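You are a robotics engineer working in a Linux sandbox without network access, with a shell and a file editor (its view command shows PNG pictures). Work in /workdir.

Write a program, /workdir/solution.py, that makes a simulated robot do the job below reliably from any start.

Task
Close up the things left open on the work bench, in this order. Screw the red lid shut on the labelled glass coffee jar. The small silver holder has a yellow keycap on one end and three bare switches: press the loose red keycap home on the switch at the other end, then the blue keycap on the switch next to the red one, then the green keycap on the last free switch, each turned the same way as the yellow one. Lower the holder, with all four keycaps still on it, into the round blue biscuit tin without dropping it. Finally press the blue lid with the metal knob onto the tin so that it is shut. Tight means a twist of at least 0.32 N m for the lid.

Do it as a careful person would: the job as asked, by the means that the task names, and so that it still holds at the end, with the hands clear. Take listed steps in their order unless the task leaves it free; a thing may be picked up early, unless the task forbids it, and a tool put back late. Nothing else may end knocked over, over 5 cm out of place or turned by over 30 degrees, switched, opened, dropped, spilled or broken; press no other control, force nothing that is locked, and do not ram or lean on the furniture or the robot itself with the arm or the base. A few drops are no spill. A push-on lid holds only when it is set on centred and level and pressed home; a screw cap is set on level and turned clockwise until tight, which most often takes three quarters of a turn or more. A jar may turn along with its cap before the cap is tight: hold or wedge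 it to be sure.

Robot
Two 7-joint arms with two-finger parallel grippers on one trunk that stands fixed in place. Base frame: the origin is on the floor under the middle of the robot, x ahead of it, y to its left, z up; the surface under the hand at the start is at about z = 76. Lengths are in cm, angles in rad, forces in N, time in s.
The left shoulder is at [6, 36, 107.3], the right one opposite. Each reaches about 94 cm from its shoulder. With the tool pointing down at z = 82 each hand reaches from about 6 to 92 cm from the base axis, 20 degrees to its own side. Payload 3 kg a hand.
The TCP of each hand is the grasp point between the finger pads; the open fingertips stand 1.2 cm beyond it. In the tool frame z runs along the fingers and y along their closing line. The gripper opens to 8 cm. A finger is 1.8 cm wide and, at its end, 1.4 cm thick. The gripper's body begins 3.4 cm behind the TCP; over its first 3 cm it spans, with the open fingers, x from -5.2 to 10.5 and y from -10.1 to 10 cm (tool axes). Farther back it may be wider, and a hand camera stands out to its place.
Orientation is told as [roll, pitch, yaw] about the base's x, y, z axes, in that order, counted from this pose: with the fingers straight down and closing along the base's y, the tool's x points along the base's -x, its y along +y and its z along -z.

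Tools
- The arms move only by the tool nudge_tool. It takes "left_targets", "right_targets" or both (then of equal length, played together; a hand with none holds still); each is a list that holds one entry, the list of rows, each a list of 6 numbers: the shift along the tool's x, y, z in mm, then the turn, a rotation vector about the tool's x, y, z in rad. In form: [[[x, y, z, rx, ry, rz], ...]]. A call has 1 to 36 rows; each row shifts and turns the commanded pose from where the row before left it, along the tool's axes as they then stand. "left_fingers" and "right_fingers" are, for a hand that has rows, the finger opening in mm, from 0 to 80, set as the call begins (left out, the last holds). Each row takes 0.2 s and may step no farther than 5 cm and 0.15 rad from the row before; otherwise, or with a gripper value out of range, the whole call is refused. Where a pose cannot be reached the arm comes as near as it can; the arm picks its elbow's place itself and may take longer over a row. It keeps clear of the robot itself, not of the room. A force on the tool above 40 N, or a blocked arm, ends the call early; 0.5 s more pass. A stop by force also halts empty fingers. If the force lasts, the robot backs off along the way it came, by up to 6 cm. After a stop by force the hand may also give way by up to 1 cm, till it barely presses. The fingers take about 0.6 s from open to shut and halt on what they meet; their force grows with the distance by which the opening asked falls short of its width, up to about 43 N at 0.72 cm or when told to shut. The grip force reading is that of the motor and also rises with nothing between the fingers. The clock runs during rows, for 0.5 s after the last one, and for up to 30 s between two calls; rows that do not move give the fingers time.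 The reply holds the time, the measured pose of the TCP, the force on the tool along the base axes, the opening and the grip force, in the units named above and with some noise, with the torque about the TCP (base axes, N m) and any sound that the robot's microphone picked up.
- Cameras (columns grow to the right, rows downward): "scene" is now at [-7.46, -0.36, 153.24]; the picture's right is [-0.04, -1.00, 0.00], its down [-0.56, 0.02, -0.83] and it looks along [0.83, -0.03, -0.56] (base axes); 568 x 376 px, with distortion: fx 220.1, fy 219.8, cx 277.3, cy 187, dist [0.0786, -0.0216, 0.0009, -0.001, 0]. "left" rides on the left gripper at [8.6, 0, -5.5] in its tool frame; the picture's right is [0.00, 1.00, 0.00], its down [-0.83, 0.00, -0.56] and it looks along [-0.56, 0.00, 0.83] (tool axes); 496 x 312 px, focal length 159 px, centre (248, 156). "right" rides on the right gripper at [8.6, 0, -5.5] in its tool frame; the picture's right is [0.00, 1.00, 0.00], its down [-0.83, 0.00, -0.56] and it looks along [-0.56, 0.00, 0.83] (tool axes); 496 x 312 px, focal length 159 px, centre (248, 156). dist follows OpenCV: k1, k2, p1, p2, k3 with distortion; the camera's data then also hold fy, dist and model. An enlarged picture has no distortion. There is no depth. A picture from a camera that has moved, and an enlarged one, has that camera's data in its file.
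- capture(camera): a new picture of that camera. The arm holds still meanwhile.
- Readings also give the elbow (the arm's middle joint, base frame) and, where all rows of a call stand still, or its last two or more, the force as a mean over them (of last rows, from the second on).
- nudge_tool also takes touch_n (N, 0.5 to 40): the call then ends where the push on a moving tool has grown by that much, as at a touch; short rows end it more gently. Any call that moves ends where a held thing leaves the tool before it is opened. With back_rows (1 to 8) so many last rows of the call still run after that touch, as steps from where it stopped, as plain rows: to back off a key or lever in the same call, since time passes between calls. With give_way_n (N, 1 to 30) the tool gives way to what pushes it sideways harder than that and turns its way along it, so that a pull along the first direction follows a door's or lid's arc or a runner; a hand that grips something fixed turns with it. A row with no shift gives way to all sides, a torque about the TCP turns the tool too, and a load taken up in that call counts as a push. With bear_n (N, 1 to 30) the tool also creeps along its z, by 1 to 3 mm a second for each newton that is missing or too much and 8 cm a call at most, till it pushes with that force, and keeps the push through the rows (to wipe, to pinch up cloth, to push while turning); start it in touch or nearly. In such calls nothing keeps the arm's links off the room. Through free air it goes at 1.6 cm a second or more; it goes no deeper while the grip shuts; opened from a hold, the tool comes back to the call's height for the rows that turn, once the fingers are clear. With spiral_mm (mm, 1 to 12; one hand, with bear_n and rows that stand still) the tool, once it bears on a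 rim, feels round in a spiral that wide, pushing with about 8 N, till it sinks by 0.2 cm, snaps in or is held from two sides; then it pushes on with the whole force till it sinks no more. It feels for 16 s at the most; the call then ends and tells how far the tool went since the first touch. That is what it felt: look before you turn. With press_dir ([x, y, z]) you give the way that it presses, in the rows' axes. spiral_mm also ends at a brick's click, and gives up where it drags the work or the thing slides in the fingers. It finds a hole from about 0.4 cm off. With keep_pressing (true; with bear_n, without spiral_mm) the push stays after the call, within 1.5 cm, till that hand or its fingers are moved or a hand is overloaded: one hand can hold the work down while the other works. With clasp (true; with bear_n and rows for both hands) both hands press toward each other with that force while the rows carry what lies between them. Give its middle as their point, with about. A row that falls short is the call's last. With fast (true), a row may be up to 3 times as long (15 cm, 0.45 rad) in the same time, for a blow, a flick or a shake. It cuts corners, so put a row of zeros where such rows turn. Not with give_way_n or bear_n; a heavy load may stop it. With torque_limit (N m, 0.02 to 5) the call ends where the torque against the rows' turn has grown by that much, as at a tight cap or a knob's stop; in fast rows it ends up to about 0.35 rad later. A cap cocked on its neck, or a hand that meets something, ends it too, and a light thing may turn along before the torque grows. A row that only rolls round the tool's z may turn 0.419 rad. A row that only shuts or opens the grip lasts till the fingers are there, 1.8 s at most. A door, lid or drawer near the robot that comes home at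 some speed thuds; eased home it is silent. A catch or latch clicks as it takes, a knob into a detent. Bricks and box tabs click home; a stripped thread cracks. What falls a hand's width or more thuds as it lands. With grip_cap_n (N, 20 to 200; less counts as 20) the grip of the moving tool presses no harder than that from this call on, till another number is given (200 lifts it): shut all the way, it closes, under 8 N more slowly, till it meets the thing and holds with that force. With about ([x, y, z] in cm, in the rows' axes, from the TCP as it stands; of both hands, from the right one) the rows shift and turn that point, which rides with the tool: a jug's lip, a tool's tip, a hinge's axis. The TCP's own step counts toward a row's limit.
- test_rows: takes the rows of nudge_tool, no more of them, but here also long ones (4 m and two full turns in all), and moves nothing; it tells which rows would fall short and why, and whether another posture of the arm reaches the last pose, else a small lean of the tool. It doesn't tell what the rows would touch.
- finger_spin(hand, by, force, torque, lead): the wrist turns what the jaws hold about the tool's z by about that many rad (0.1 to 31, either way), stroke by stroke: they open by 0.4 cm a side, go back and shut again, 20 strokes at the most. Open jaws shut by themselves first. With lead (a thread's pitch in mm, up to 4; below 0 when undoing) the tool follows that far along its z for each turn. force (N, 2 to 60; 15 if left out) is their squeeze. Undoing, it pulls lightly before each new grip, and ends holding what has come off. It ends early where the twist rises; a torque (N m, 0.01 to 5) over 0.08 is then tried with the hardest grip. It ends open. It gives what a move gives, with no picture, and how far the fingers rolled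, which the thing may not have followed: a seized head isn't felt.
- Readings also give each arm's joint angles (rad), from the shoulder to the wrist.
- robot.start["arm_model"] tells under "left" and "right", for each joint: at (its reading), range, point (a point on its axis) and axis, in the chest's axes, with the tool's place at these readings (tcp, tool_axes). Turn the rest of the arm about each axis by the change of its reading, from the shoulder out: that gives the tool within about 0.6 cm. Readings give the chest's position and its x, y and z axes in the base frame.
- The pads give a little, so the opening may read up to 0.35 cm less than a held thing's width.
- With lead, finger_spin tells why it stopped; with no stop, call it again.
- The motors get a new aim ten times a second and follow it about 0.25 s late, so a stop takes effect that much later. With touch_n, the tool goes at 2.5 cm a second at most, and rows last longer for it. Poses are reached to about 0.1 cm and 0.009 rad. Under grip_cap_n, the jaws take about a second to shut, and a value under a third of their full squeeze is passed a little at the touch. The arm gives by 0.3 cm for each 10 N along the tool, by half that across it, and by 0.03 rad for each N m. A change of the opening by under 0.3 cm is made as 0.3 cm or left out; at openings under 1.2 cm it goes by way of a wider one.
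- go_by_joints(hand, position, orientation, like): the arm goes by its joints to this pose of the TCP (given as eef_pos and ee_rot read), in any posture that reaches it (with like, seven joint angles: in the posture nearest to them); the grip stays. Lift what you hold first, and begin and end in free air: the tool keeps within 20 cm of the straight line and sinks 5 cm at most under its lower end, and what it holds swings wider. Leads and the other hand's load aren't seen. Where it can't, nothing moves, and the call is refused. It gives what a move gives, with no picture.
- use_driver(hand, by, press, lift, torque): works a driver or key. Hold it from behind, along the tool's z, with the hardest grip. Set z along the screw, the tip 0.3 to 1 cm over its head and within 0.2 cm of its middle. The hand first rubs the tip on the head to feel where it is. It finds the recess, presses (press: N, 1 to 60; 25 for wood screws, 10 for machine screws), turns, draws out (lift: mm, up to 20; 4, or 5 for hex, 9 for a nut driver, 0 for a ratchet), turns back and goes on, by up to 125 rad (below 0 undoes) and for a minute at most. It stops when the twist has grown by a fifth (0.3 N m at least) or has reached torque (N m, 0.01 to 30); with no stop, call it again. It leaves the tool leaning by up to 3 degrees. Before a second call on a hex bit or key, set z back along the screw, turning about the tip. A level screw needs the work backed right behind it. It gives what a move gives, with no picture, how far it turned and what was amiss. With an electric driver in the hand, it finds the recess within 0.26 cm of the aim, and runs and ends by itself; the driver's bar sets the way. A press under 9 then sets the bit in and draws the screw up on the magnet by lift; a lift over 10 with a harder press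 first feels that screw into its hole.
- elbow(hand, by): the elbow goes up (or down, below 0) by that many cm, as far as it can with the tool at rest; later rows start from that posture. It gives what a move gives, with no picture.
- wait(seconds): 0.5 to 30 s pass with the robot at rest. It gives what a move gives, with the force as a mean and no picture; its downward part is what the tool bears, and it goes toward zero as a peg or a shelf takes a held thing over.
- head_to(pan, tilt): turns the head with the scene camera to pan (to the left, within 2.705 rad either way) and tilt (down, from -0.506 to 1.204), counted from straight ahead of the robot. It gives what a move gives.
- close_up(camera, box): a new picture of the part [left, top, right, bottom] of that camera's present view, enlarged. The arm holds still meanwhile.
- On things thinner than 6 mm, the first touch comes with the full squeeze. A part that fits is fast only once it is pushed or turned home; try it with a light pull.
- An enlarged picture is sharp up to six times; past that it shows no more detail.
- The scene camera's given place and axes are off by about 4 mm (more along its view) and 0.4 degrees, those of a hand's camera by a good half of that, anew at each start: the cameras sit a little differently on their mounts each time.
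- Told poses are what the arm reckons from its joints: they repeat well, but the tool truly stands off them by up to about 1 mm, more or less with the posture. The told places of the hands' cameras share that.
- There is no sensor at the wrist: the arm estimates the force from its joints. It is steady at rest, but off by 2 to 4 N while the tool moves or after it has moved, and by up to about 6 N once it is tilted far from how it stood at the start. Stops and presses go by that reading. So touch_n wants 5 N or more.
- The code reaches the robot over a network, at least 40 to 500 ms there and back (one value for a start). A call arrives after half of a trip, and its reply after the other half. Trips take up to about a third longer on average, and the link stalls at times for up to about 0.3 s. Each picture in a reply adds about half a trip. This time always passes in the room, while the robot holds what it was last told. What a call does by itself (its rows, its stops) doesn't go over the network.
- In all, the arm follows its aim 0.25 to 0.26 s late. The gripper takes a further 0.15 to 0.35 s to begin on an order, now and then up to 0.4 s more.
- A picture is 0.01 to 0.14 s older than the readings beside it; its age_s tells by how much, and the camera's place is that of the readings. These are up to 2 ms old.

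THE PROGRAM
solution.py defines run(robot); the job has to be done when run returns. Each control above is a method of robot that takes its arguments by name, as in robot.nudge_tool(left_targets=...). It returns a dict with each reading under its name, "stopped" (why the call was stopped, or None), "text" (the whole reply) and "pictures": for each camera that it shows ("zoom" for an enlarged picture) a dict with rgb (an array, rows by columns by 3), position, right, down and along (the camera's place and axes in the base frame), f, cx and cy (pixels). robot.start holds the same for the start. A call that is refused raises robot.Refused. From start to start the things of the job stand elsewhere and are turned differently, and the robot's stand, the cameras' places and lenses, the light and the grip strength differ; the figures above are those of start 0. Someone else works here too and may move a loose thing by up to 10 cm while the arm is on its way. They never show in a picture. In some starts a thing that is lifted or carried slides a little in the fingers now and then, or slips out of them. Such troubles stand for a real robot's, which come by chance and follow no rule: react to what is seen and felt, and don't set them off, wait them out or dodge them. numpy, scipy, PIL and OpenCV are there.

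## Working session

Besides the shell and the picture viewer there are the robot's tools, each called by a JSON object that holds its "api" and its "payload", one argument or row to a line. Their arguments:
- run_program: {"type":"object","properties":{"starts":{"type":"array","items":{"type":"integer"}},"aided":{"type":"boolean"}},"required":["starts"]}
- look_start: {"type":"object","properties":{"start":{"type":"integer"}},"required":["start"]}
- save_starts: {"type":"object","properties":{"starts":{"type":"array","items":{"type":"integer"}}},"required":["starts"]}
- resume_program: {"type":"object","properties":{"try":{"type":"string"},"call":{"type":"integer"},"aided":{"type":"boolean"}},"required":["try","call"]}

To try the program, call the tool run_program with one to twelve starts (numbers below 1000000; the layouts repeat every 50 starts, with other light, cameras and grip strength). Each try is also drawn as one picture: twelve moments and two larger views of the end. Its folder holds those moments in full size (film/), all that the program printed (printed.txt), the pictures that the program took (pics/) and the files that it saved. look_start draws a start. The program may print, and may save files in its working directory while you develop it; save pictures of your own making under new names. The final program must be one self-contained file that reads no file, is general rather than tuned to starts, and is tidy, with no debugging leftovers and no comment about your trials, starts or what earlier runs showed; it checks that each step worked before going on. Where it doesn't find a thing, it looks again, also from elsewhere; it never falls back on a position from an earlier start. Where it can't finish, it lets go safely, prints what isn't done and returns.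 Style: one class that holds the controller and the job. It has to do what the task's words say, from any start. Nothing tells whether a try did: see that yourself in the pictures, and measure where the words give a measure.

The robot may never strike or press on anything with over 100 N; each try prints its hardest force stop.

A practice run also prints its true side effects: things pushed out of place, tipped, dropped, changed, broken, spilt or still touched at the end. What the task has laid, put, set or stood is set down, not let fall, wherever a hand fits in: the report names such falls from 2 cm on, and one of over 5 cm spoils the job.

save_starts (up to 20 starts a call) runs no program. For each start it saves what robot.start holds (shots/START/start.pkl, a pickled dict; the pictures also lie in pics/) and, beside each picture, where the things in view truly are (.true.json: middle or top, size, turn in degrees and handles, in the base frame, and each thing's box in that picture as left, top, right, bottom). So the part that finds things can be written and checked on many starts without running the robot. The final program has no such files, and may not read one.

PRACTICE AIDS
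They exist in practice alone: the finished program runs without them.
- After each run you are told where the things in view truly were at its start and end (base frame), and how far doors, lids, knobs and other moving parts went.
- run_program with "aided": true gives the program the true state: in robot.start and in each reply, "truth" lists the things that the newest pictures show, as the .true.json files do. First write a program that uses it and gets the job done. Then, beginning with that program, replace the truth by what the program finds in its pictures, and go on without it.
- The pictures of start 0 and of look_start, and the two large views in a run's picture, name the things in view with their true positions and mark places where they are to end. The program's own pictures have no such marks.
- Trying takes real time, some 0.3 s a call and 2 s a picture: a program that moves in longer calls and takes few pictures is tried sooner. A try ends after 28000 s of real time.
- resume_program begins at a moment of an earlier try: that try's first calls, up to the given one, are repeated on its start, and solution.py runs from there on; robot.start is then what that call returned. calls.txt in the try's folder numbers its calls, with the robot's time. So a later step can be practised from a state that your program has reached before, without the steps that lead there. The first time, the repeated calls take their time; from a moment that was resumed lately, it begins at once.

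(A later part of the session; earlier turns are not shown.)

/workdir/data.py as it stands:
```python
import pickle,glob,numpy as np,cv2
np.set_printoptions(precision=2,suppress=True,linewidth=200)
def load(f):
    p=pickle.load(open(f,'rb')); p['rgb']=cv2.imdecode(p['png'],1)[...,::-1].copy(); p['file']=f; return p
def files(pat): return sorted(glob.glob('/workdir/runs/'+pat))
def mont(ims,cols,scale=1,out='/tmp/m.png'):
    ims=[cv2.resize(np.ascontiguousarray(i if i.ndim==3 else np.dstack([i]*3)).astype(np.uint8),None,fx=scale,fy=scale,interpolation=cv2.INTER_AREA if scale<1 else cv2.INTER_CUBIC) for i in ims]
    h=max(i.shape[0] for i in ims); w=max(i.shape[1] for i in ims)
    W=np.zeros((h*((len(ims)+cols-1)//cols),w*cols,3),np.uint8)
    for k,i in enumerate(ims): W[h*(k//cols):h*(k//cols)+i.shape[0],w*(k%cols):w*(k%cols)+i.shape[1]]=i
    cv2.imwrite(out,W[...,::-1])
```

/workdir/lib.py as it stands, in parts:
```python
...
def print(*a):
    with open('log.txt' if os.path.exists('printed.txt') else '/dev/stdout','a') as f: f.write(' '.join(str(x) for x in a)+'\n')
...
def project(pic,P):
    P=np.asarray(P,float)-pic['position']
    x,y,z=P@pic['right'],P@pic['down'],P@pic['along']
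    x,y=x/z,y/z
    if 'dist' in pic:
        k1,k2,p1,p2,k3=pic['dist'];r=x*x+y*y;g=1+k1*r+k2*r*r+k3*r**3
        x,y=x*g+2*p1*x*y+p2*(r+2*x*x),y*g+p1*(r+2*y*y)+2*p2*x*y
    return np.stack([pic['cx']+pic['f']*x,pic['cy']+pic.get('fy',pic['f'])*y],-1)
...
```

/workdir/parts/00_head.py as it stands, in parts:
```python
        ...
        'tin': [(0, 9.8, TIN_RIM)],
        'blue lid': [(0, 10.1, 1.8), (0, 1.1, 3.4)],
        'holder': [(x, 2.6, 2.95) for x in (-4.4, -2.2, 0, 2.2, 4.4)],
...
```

View /tmp/m.png

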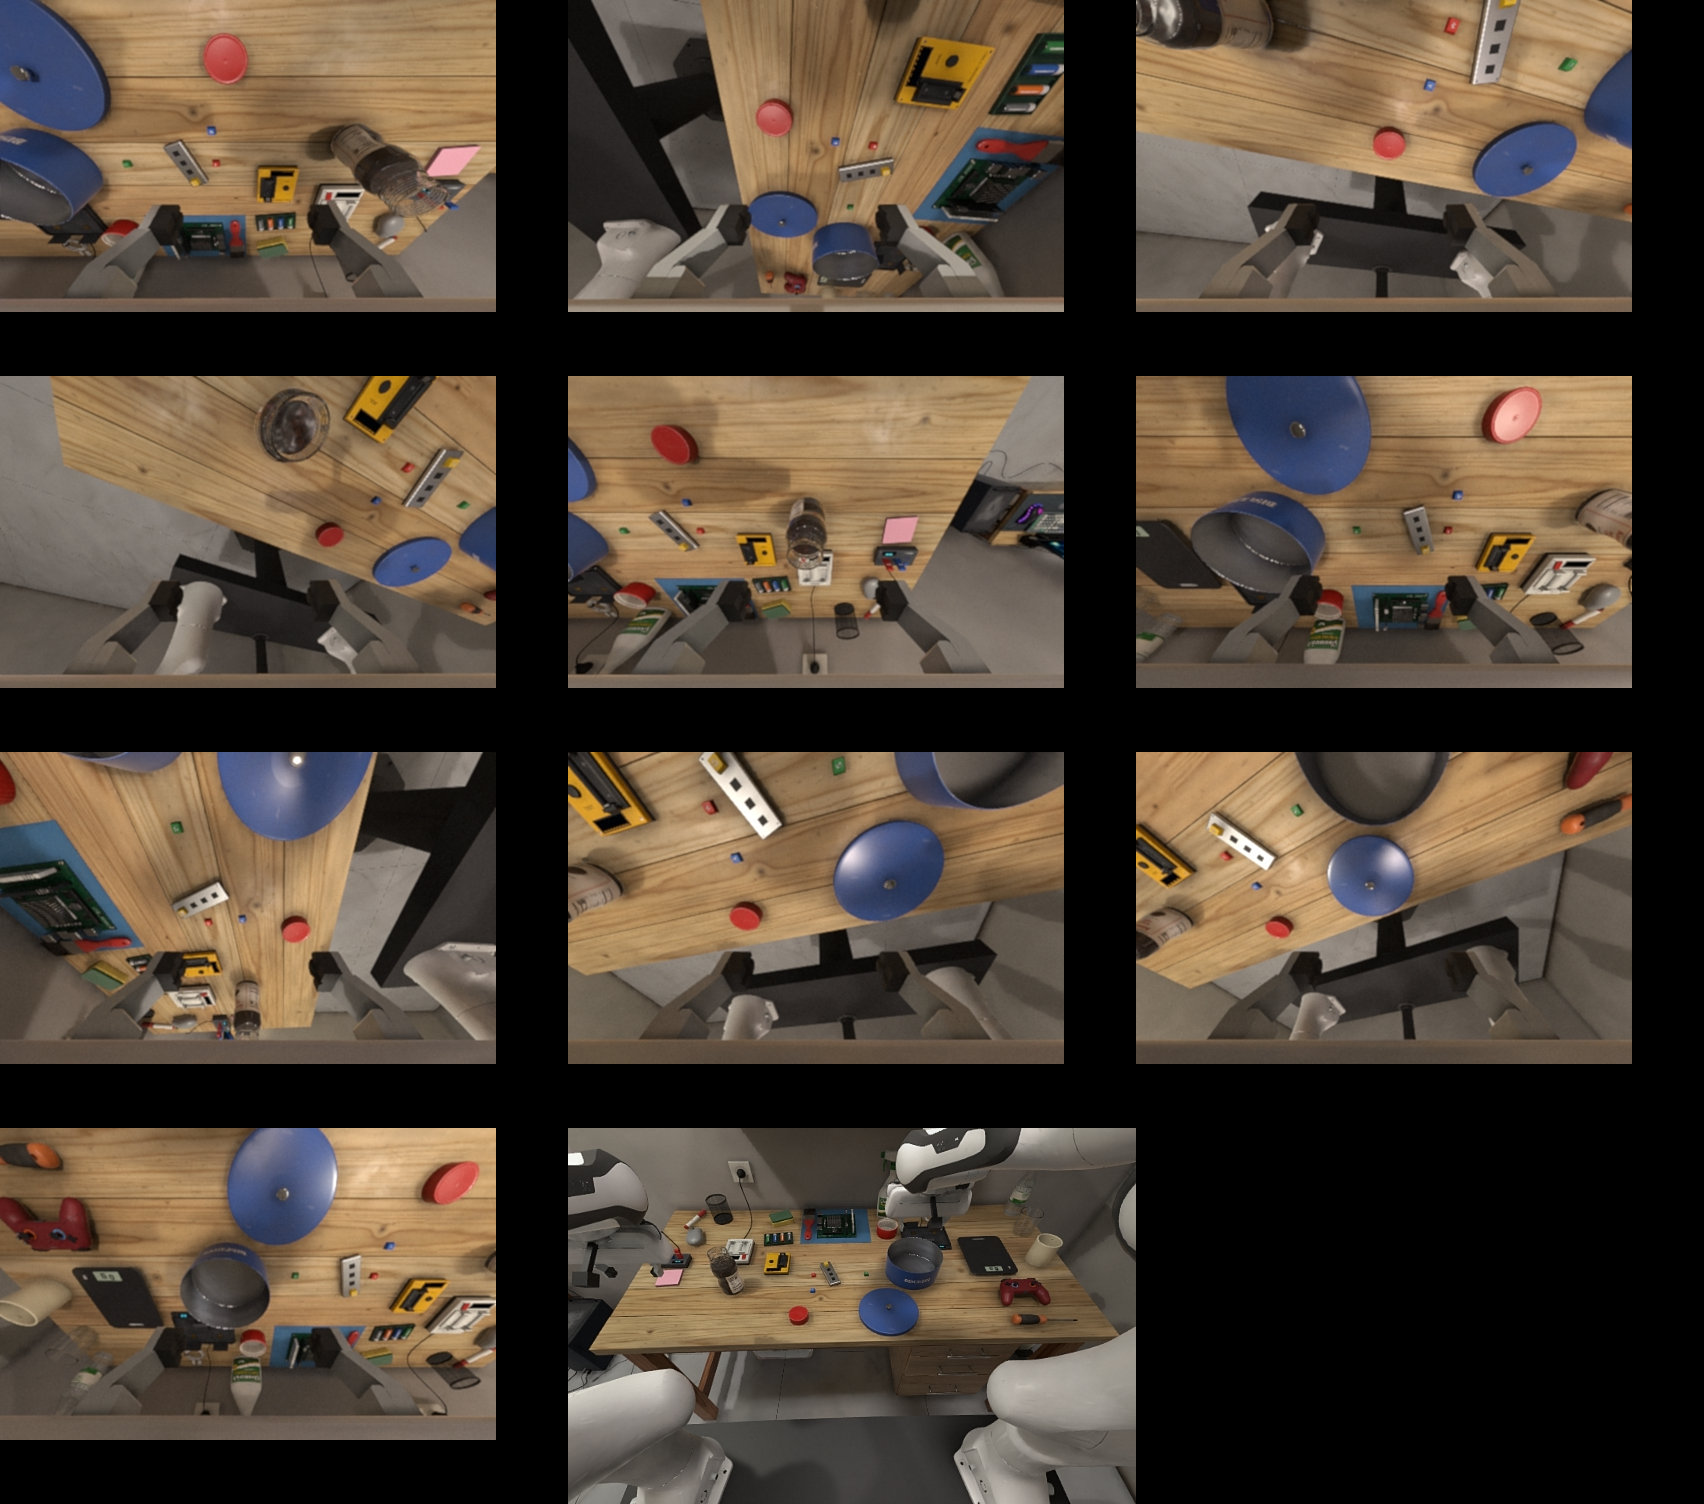

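```bash
cd /workdir && export PYTHONPATH=/workdir && cat > /tmp/a.py <<'E'
from data import *
import os
runs=sorted(set(os.path.dirname(f) for f in files('*/p*_survey.pkl')))
print(runs)
ims=[]
for s in range(30):
    st=pickle.load(open(f'shots/{s}/start.pkl','rb'))
    ims.append(st['pictures']['left']['rgb'])
mont(ims,5,0.7)
E
python /tmp/a.py
```

```text
Traceback (most recent call last):
  File "/tmp/a.py", line 1, in <module>
    from data import *
  File "/workdir/data.py", line 1, in <module>
    import pickle,glob,numpy as np,cv2
ModuleNotFoundError: No module named 'cv2'
```

View /tmp/m.png

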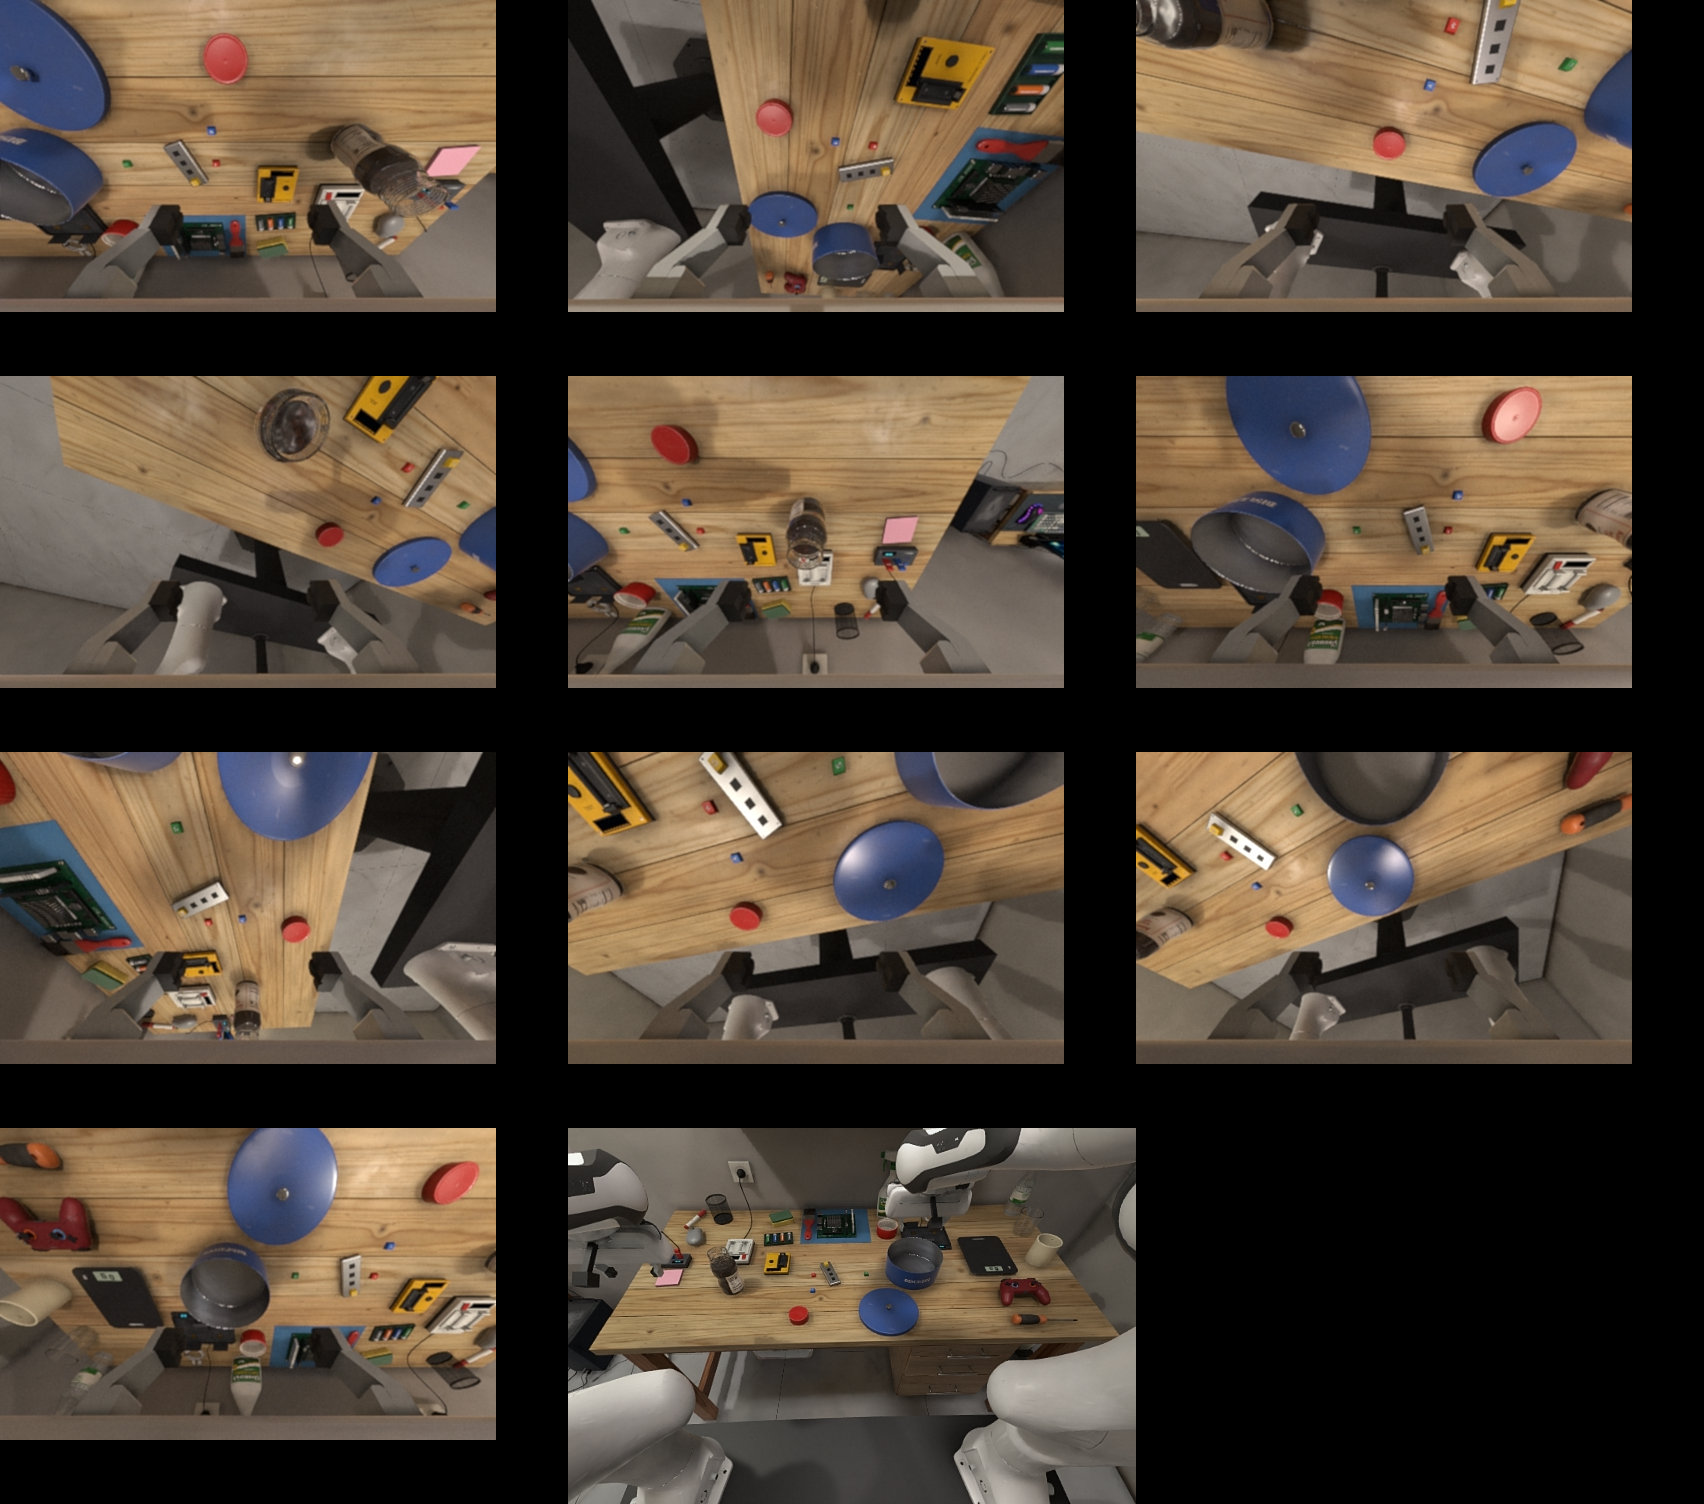

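```bash
cd /workdir && python - < /tmp/a.py
```

```text
['/workdir/runs/024_start0', '/workdir/runs/025_start1', '/workdir/runs/025_start2', '/workdir/runs/025_start3', '/workdir/runs/025_start4', '/workdir/runs/028_start1', '/workdir/runs/028_start2', '/workdir/runs/028_start5', '/workdir/runs/028_start6', '/workdir/runs/028_start7', '/workdir/runs/028_start9', '/workdir/runs/030_start10', '/workdir/runs/030_start11', '/workdir/runs/030_start2', '/workdir/runs/030_start5', '/workdir/runs/030_start6', '/workdir/runs/030_start9']
```

View /tmp/m.png

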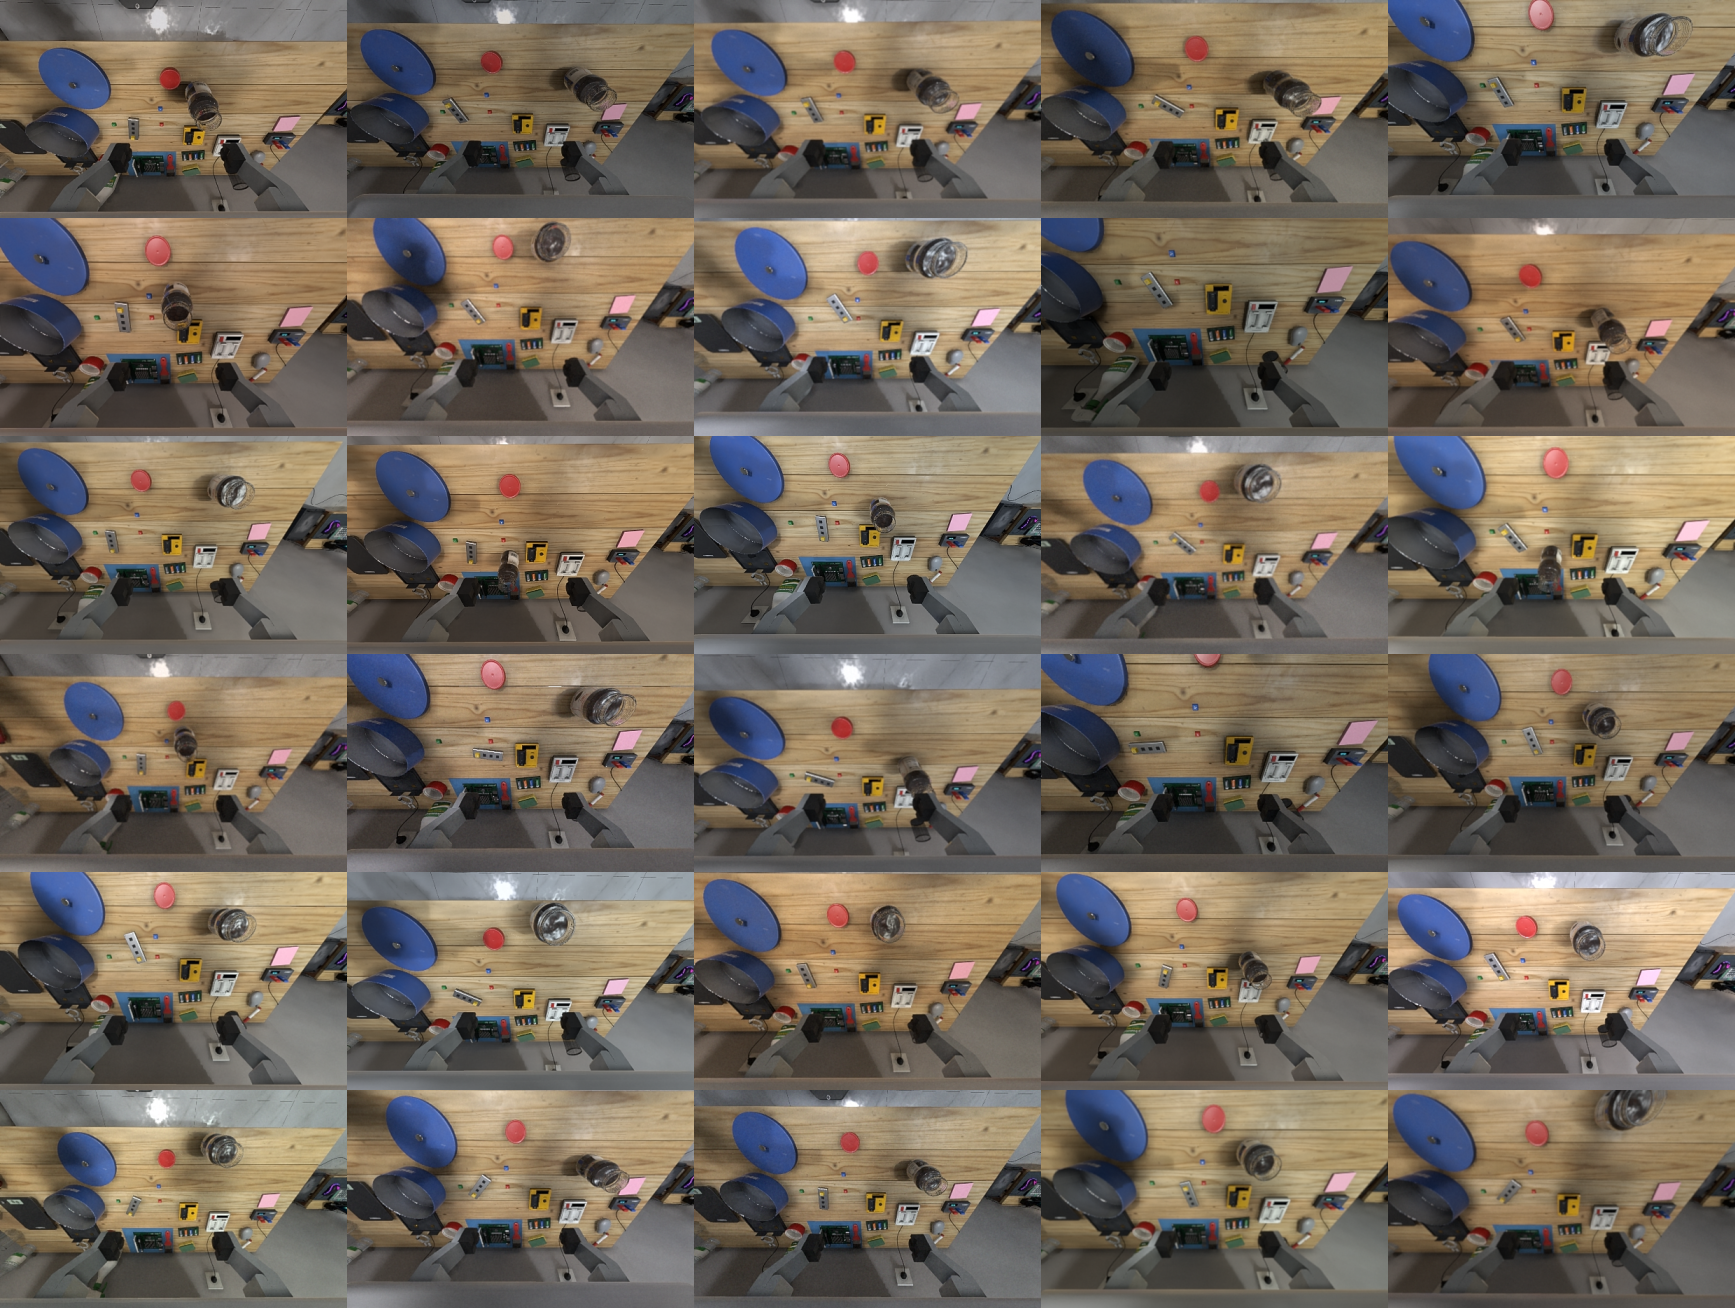

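```bash
cd /workdir && cat > vis0.py <<'E'
from data import *
from lib import project
import os
def samp(p,P):
    uv=project(p,P); d=(np.asarray(P)-p['position'])@p['along']
    ok=(d>2)&(uv[:,0]>1)&(uv[:,0]<p['rgb'].shape[1]-2)&(uv[:,1]>1)&(uv[:,1]<(195 if p['file'].count('_w_') else 310))
    uv=np.round(uv[ok]-.5).astype(int); return p['rgb'][uv[:,1],uv[:,0]].astype(float)
runs=sorted(set(os.path.dirname(f) for f in files('*/p*_survey.pkl')))
E
python - <<'E'
from vis0 import *
X,Y=np.meshgrid(np.arange(45,85,.7),np.arange(-20,50,.7)); G=np.c_[X.ravel(),Y.ravel(),0*X.ravel()+76]
for r in runs[:12:2]:
    for h in('left','right'):
        out=[]
        for f in sorted(glob.glob(r+f'/p*_{h}_w_*.pkl'))[:12]:
            p=load(f); c=samp(p,G); l=np.log((c+4)/(c[:,1:2]+4))
            w=(l[:,0]>0)&(l[:,0]<.5)&(l[:,2]<-.15)&(l[:,2]>-.8)
            out.append('%3d %.2f %.2f'%(np.median(c[w,1]),np.median(l[w,0]),np.median(l[w,2])))
        print(r[-10:],h[0],' | '.join(out))
E
```

```text
024_start0 l 117 0.18 -0.29 | 135 0.19 -0.31 | 123 0.18 -0.29 | 127 0.18 -0.30 | 128 0.19 -0.31 | 117 0.19 -0.34 | 125 0.16 -0.27 | 127 0.18 -0.30 |  92 0.20 -0.32 |  90 0.20 -0.32 | 126 0.18 -0.29 | 106 0.18 -0.30
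024_start0 r 124 0.16 -0.31 | 128 0.15 -0.30 | 120 0.15 -0.30 | 133 0.16 -0.30 | 125 0.16 -0.32 | 137 0.16 -0.32 | 138 0.16 -0.30 | 115 0.17 -0.31 | 144 0.14 -0.28 | 142 0.16 -0.30 | 129 0.17 -0.35
025_start2 l 128 0.17 -0.28 | 119 0.18 -0.29 | 125 0.16 -0.27 | 121 0.17 -0.28 | 133 0.18 -0.29 | 118 0.18 -0.30 | 115 0.15 -0.24 | 115 0.17 -0.28 | 130 0.17 -0.29 | 119 0.17 -0.30 | 107 0.16 -0.26 | 102 0.16 -0.26
025_start2 r 139 0.15 -0.26 | 131 0.14 -0.25 | 134 0.14 -0.26 | 141 0.14 -0.26 | 154 0.15 -0.27 | 143 0.14 -0.28 | 150 0.14 -0.28 | 154 0.14 -0.28 | 148 0.14 -0.28 | 137 0.14 -0.28 | 141 0.14 -0.28 | 139 0.14 -0.28
025_start4 l 121 0.13 -0.25 | 121 0.13 -0.26 | 132 0.12 -0.24 | 135 0.13 -0.25 | 130 0.14 -0.26 | 113 0.14 -0.27 | 129 0.11 -0.20 | 125 0.13 -0.25 | 144 0.13 -0.27 | 116 0.13 -0.26 | 131 0.13 -0.27 | 128 0.13 -0.28
025_start4 r 136 0.23 -0.30 | 135 0.22 -0.29 | 154 0.22 -0.30 | 149 0.23 -0.30 | 137 0.23 -0.31 | 155 0.23 -0.31 | 147 0.23 -0.30 | 121 0.24 -0.30 | 164 0.21 -0.27 | 155 0.23 -0.30 | 149 0.24 -0.34
028_start2 l 128 0.17 -0.28 | 119 0.18 -0.29 | 125 0.16 -0.27 | 120 0.17 -0.28 | 133 0.18 -0.29 | 119 0.18 -0.30 | 120 0.15 -0.24 | 121 0.17 -0.27 | 122 0.17 -0.30 | 131 0.17 -0.30 | 108 0.16 -0.26 | 102 0.16 -0.25
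028_start2 r 138 0.15 -0.26 | 131 0.14 -0.25 | 134 0.14 -0.26 | 141 0.14 -0.26 | 154 0.15 -0.27 | 151 0.14 -0.27 | 143 0.14 -0.27 | 138 0.14 -0.27 | 151 0.14 -0.27 | 147 0.14 -0.27 | 143 0.14 -0.27 | 162 0.14 -0.27
028_start6 l 139 0.21 -0.29 | 138 0.22 -0.31 | 145 0.20 -0.28 | 147 0.21 -0.29 | 152 0.21 -0.31 | 139 0.22 -0.32 | 160 0.19 -0.28 | 150 0.21 -0.30 | 133 0.20 -0.28 | 120 0.20 -0.28 | 130 0.20 -0.28 | 122 0.21 -0.28
028_start6 r 122 0.15 -0.27 | 135 0.15 -0.26 | 136 0.15 -0.26 | 152 0.14 -0.26 | 135 0.15 -0.27 | 150 0.15 -0.28 | 154 0.15 -0.28 | 111 0.18 -0.31 | 140 0.15 -0.28 | 113 0.18 -0.32 | 124 0.15 -0.27 | 123 0.15 -0.27
028_start9 l 121 0.23 -0.34 | 115 0.24 -0.37 | 130 0.22 -0.34 | 118 0.23 -0.35 | 125 0.24 -0.36 | 125 0.24 -0.37 | 131 0.21 -0.33 | 119 0.22 -0.34 | 124 0.23 -0.35 | 127 0.24 -0.35 | 116 0.23 -0.34 | 119 0.24 -0.35
028_start9 r 118 0.23 -0.36 | 129 0.23 -0.35 | 133 0.22 -0.36 | 144 0.22 -0.35 | 137 0.23 -0.36 | 148 0.23 -0.37 | 144 0.23 -0.37 | 140 0.23 -0.37 | 135 0.23 -0.37 | 152 0.23 -0.37 | 138 0.23 -0.37 | 141 0.23 -0.37
```

```bash
cd /workdir && python -c "import matplotlib; print(matplotlib.__version__)"; python - <<'E'
from vis0 import *
X,Y=np.meshgrid(np.arange(45,85,.7),np.arange(-20,50,.7)); G=np.c_[X.ravel(),Y.ravel(),0*X.ravel()+76]
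rng=np.random.default_rng(0)
def disc(c,r,z,n=60,r0=0):
    a=rng.uniform(0,7,n); q=np.sqrt(rng.uniform(r0**2,r*r,n)); return np.c_[c[0]+q*np.cos(a),c[1]+q*np.sin(a),0*a+z]
S={}
for r in runs:
    for h in('left','right'):
        ps=[load(f) for f in sorted(glob.glob(r+f'/p*_{h}_?_*.pkl'))]
        c=np.vstack([samp(p,G) for p in ps[:5]]); l=np.log((c+4)/(c[:,1:2]+4))
        w=(l[:,0]>0)&(l[:,0]<.5)&(l[:,2]<-.15)&(l[:,2]>-.8); ref=np.median(c[w],0)
        for p in ps:
            T=p['truth']; add=lambda k,P:S.setdefault(k,[]).append(np.log((samp(p,P)+4)/(ref+4)))
            if p['tag']=='survey':
                t=T.get('tin'); 
                if t: add('wood',disc([t['centre'][0]-24,t['centre'][1]+27],3,76)); add('wood',disc([t['centre'][0]+14,t['centre'][1]+20],1.5,76,20))
            for n,t in T.items():
                if p['tag'] not in('survey',n,'held '+n) and not (p['tag']=='holder' and 'yellow' in n): continue
                if 'keycap' in n and p['tag']!='survey': add(n,disc(t['centre'],.6,t['centre'][2],r0=.45))
                if n=='red lid': add(n,disc(t['centre'],2.6,t['centre'][2]))
                if n=='blue lid': add(n,disc(t['centre'],9,77.5,r0=3))
                if n=='jar' and p['tag']=='survey': add(n,disc(t['centre'],2.6,82))
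                if n=='holder' and p['tag']=='holder':
                    a=np.radians(t['yaw']); u=np.array([np.cos(a),np.sin(a),0]); v=np.array([-u[1],u[0],0]); c0=np.r_[t['centre'][:2],77.65]
                    add('plate',np.array([c0+x*u+y*v for x in np.linspace(-5.5,2,10) for y in(-1.4,1.4)]))
                    if not p['fitted']: add('block',np.array([c0+(x+dx)*u+dy*v+[0,0,.25] for x in(-3.9,-1.3,1.3) for dx in(-.3,.3) for dy in(-.3,.3)]))
                if n=='tin' and p['tag']=='tin' and not any(p['held'].values()): add('tin in',disc(t['centre'],7,80))
pickle.dump(S,open('/tmp/S.pkl','wb'))
ims=[]
for k,v in S.items():
    v=np.vstack(v); a=v[:,0]-v[:,1]; b=v[:,2]-v[:,1]; L=v.mean(1)
    print('%-14s'%k,len(v),'a',np.percentile(a,[2,10,50,90,98]),'b',np.percentile(b,[2,10,50,90,98]),'L',np.percentile(L,[2,10,50,90,98]))
    im=np.full((400,400,3),255,np.uint8)
    for g in np.arange(-1,1.6,.5): cv2.line(im,(int(150+g*130),0),(int(150+g*130),400),(200,200,200) if g else (0,0,0)); cv2.line(im,(0,int(220-g*130)),(400,int(220-g*130)),(200,200,200) if g else (0,0,0))
    for x,y,l in zip(a,b,L): cv2.circle(im,(int(150+x*130),int(220-y*130)),1,(int(np.clip(200+l*130,0,255)),0,int(np.clip(-l*130,0,255))),-1)
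    cv2.putText(im,k,(5,20),0,.6,(0,0,0)); ims.append(im)
mont(ims,4)
E
```

```text
wood           11218 a [-0.061 -0.042 -0.019  0.026  0.053] b [-0.06  -0.03   0.014  0.073  0.112] L [-0.163 -0.055  0.13   0.281  0.364]
jar            4730 a [-0.158 -0.114 -0.023  0.069  0.163] b [-0.061  0.025  0.159  0.273  0.335] L [-1.61  -1.376 -0.888 -0.218  0.004]
red lid        11973 a [0.117 0.426 0.804 1.072 1.194] b [-0.087  0.162  0.247  0.287  0.311] L [-1.579 -1.297 -0.482 -0.08   0.268]
blue lid       7482 a [-0.553 -0.505 -0.422 -0.287 -0.204] b [0.408 0.591 0.755 0.816 0.841] L [-0.861 -0.727 -0.361 -0.02   0.397]
red keycap     7380 a [-0.043  0.283  0.954  1.059  1.134] b [-0.152 -0.049  0.088  0.251  0.301] L [-2.116 -1.747 -1.326 -0.673 -0.053]
plate          5031 a [-0.202 -0.171 -0.145 -0.048  0.192] b [0.059 0.176 0.273 0.308 0.34 ] L [-2.03  -1.469 -0.651  0.193  0.456]
block          854 a [-0.217 -0.165 -0.059  0.976  1.05 ] b [-0.078  0.022  0.232  0.325  0.383] L [-2.96  -2.481 -1.84  -1.169 -0.733]
yellow keycap  9960 a [-0.928 -0.799  0.031  0.092  0.121] b [-1.447 -1.176 -0.769  0.007  0.647] L [-2.157 -1.762 -1.143 -0.239  0.117]
blue keycap    9000 a [-0.874 -0.798 -0.616 -0.299 -0.152] b [0.32  0.58  0.784 0.861 0.896] L [-2.03  -1.589 -1.283 -0.928 -0.423]
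green keycap   30300 a [-1.046 -0.953 -0.727 -0.334 -0.206] b [-0.636 -0.53  -0.248 -0.095  0.199] L [-2.18  -1.978 -0.873 -0.62  -0.235]
tin in         2400 a [-0.227 -0.174 -0.152 -0.132 -0.101] b [0.219 0.254 0.281 0.32  0.353] L [-1.123 -0.809 -0.371  0.263  0.609]Traceback (most recent call last):
  File "<string>", line 1, in <module>
    import matplotlib; print(matplotlib.__version__)
    ^^^^^^^^^^^^^^^^^
ModuleNotFoundError: No module named 'matplotlib'
```

View /tmp/m.png

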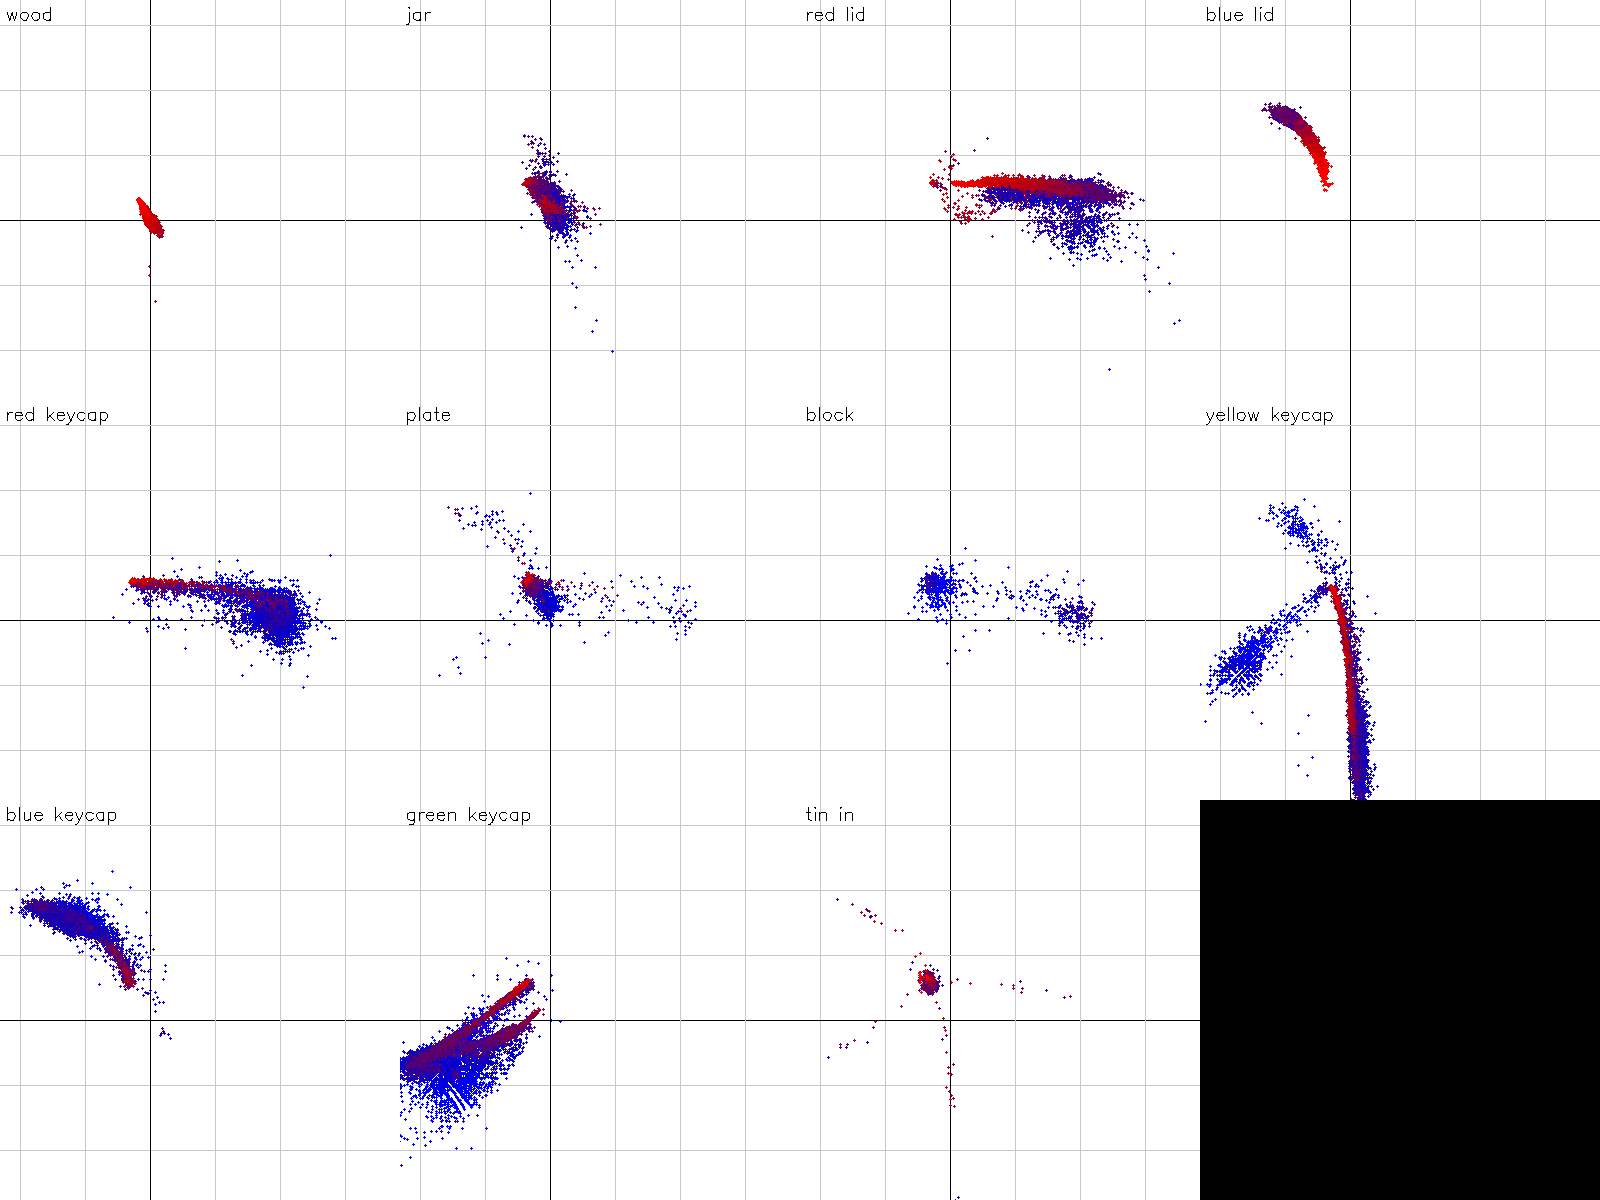

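```bash
cd /workdir && python - <<'E'
from vis0 import *
# pixel convention: compare zoom with wide
for r in runs[:6]:
  for f in sorted(glob.glob(r+'/p*_w_*.pkl'))[11:15]:
    n=int(os.path.basename(f)[1:4]); g=glob.glob(r+'/p%03d_*_z_*'%(n+1))
    if not g: continue
    w,z=load(f),load(g[0])
    U,V=np.meshgrid(np.arange(496)+.5,np.arange(312)+.5)
    d=((U-z['cx'])/z['f'])[...,None]*z['right']+((V-z['cy'])/z['f'])[...,None]*z['down']+z['along']
    uv=project(w,w['position']+d*10)-.5
    a=cv2.remap(w['rgb'].mean(2).astype(np.float32),uv[...,0].astype(np.float32),uv[...,1].astype(np.float32),cv2.INTER_CUBIC)
    k=z['f']/w['f']; b=cv2.GaussianBlur(z['rgb'].mean(2).astype(np.float32),(0,0),k*.7)
    M=np.eye(2,3,dtype=np.float32); cc,M=cv2.findTransformECC(a[10:-10,10:-10].copy(),b[10:-10,10:-10].copy(),M,cv2.MOTION_TRANSLATION)
    print(os.path.basename(f),'k %.2f'%k,'shift in wide px',M[:,2]/k,'cc %.3f'%cc,'zoom cx',round(z['cx'],1),round(z['cy'],1),'along dot',round(z['along']@w['along'],4),'gain %.2f'%(b.mean()/a.mean()), z.get('age_s'))
E
```

```text
p026_left_w_redlid.pkl k 3.22 shift in wide px [-0.154 -0.001] cc 0.985 zoom cx 251.2 180.1 along dot 0.9999 gain 1.12 0.047
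p035_left_w_jar.pkl k 1.96 shift in wide px [ 0.011 -0.121] cc 0.987 zoom cx 251.9 306.1 along dot 1.0 gain 1.06 0.02
p047_left_w_jar.pkl k 2.92 shift in wide px [ 0.059 -0.046] cc 0.979 zoom cx 249.5 151.6 along dot 1.0 gain 0.97 0.047
p074_left_w_redkeycap.pkl k 5.97 shift in wide px [-0.073 -0.122] cc 0.958 zoom cx 257.0 78.3 along dot 1.0 gain 1.11 0.045
p026_left_w_redlid.pkl k 3.18 shift in wide px [-0.345 -0.098] cc 0.980 zoom cx 241.6 178.3 along dot 1.0 gain 1.03 0.025
p034_left_w_jar.pkl k 1.93 shift in wide px [-0.14   0.092] cc 0.990 zoom cx 249.0 300.4 along dot 1.0 gain 1.08 0.045
p049_left_w_jar.pkl k 2.93 shift in wide px [-0.09 -0.07] cc 0.982 zoom cx 246.5 153.1 along dot 0.9999 gain 0.97 0.039
p075_left_w_jar.pkl k 2.93 shift in wide px [0.08 0.04] cc 0.988 zoom cx 246.5 153.1 along dot 1.0001 gain 1.14 0.047
p026_left_w_redlid.pkl k 3.22 shift in wide px [-0.266 -0.036] cc 0.991 zoom cx 248.0 180.1 along dot 1.0001 gain 1.10 0.045
p032_left_w_jar.pkl k 1.97 shift in wide px [0.016 0.376] cc 0.995 zoom cx 246.0 308.1 along dot 0.9998 gain 1.04 0.039
p044_left_w_jar.pkl k 2.93 shift in wide px [-0.123 -0.032] cc 0.992 zoom cx 243.6 150.1 along dot 1.0001 gain 1.04 0.019
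p069_left_w_jar.pkl k 2.94 shift in wide px [ 0.007 -0.128] cc 0.992 zoom cx 245.1 150.1 along dot 1.0 gain 1.08 0.047
p026_left_w_redlid.pkl k 3.22 shift in wide px [-0.183  0.069] cc 0.988 zoom cx 248.0 183.3 along dot 1.0 gain 1.12 0.039
p034_left_w_jar.pkl k 1.94 shift in wide px [-0.024  0.073] cc 0.992 zoom cx 249.9 302.2 along dot 0.9999 gain 0.99 0.046
p048_left_w_jar.pkl k 2.92 shift in wide px [ 0.168 -0.054] cc 0.986 zoom cx 248.0 154.5 along dot 1.0 gain 1.14 0.028
p074_left_w_jar.pkl k 2.93 shift in wide px [-0.286 -0.397] cc 0.989 zoom cx 246.5 150.1 along dot 1.0 gain 1.02 0.03
p026_left_w_redlid.pkl k 3.22 shift in wide px [-0.126 -0.089] cc 0.984 zoom cx 254.4 180.1 along dot 0.9999 gain 1.09 0.029
p035_left_w_jar.pkl k 1.94 shift in wide px [-0.045 -0.009] cc 0.993 zoom cx 249.9 302.2 along dot 1.0001 gain 0.98 0.038
p049_left_w_jar.pkl k 2.93 shift in wide px [-0.045  0.003] cc 0.988 zoom cx 249.5 150.1 along dot 1.0001 gain 0.97 0.038
p026_left_w_redlid.pkl k 3.22 shift in wide px [-0.295  0.303] cc 0.982 zoom cx 244.8 180.1 along dot 1.0 gain 1.03 0.025
p035_left_w_jar.pkl k 1.96 shift in wide px [0.579 1.   ] cc 0.985 zoom cx 242.1 306.1 along dot 1.0 gain 0.96 0.044
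p049_left_w_jar.pkl k 2.92 shift in wide px [-0.034 -0.035] cc 0.984 zoom cx 246.5 151.6 along dot 1.0 gain 1.07 0.044
p073_left_w_jar.pkl k 2.93 shift in wide px [ 0.08  -0.049] cc 0.981 zoom cx 243.6 150.1 along dot 1.0 gain 0.93 0.025
```

```bash
cd /workdir && python - <<'E'
from vis0 import *
fs=files('*/p*_z_holder.pkl'); print(len(fs))
mont([load(f)['rgb'] for f in fs[::4][:24]],4,0.9)
E
```

```text
150
```

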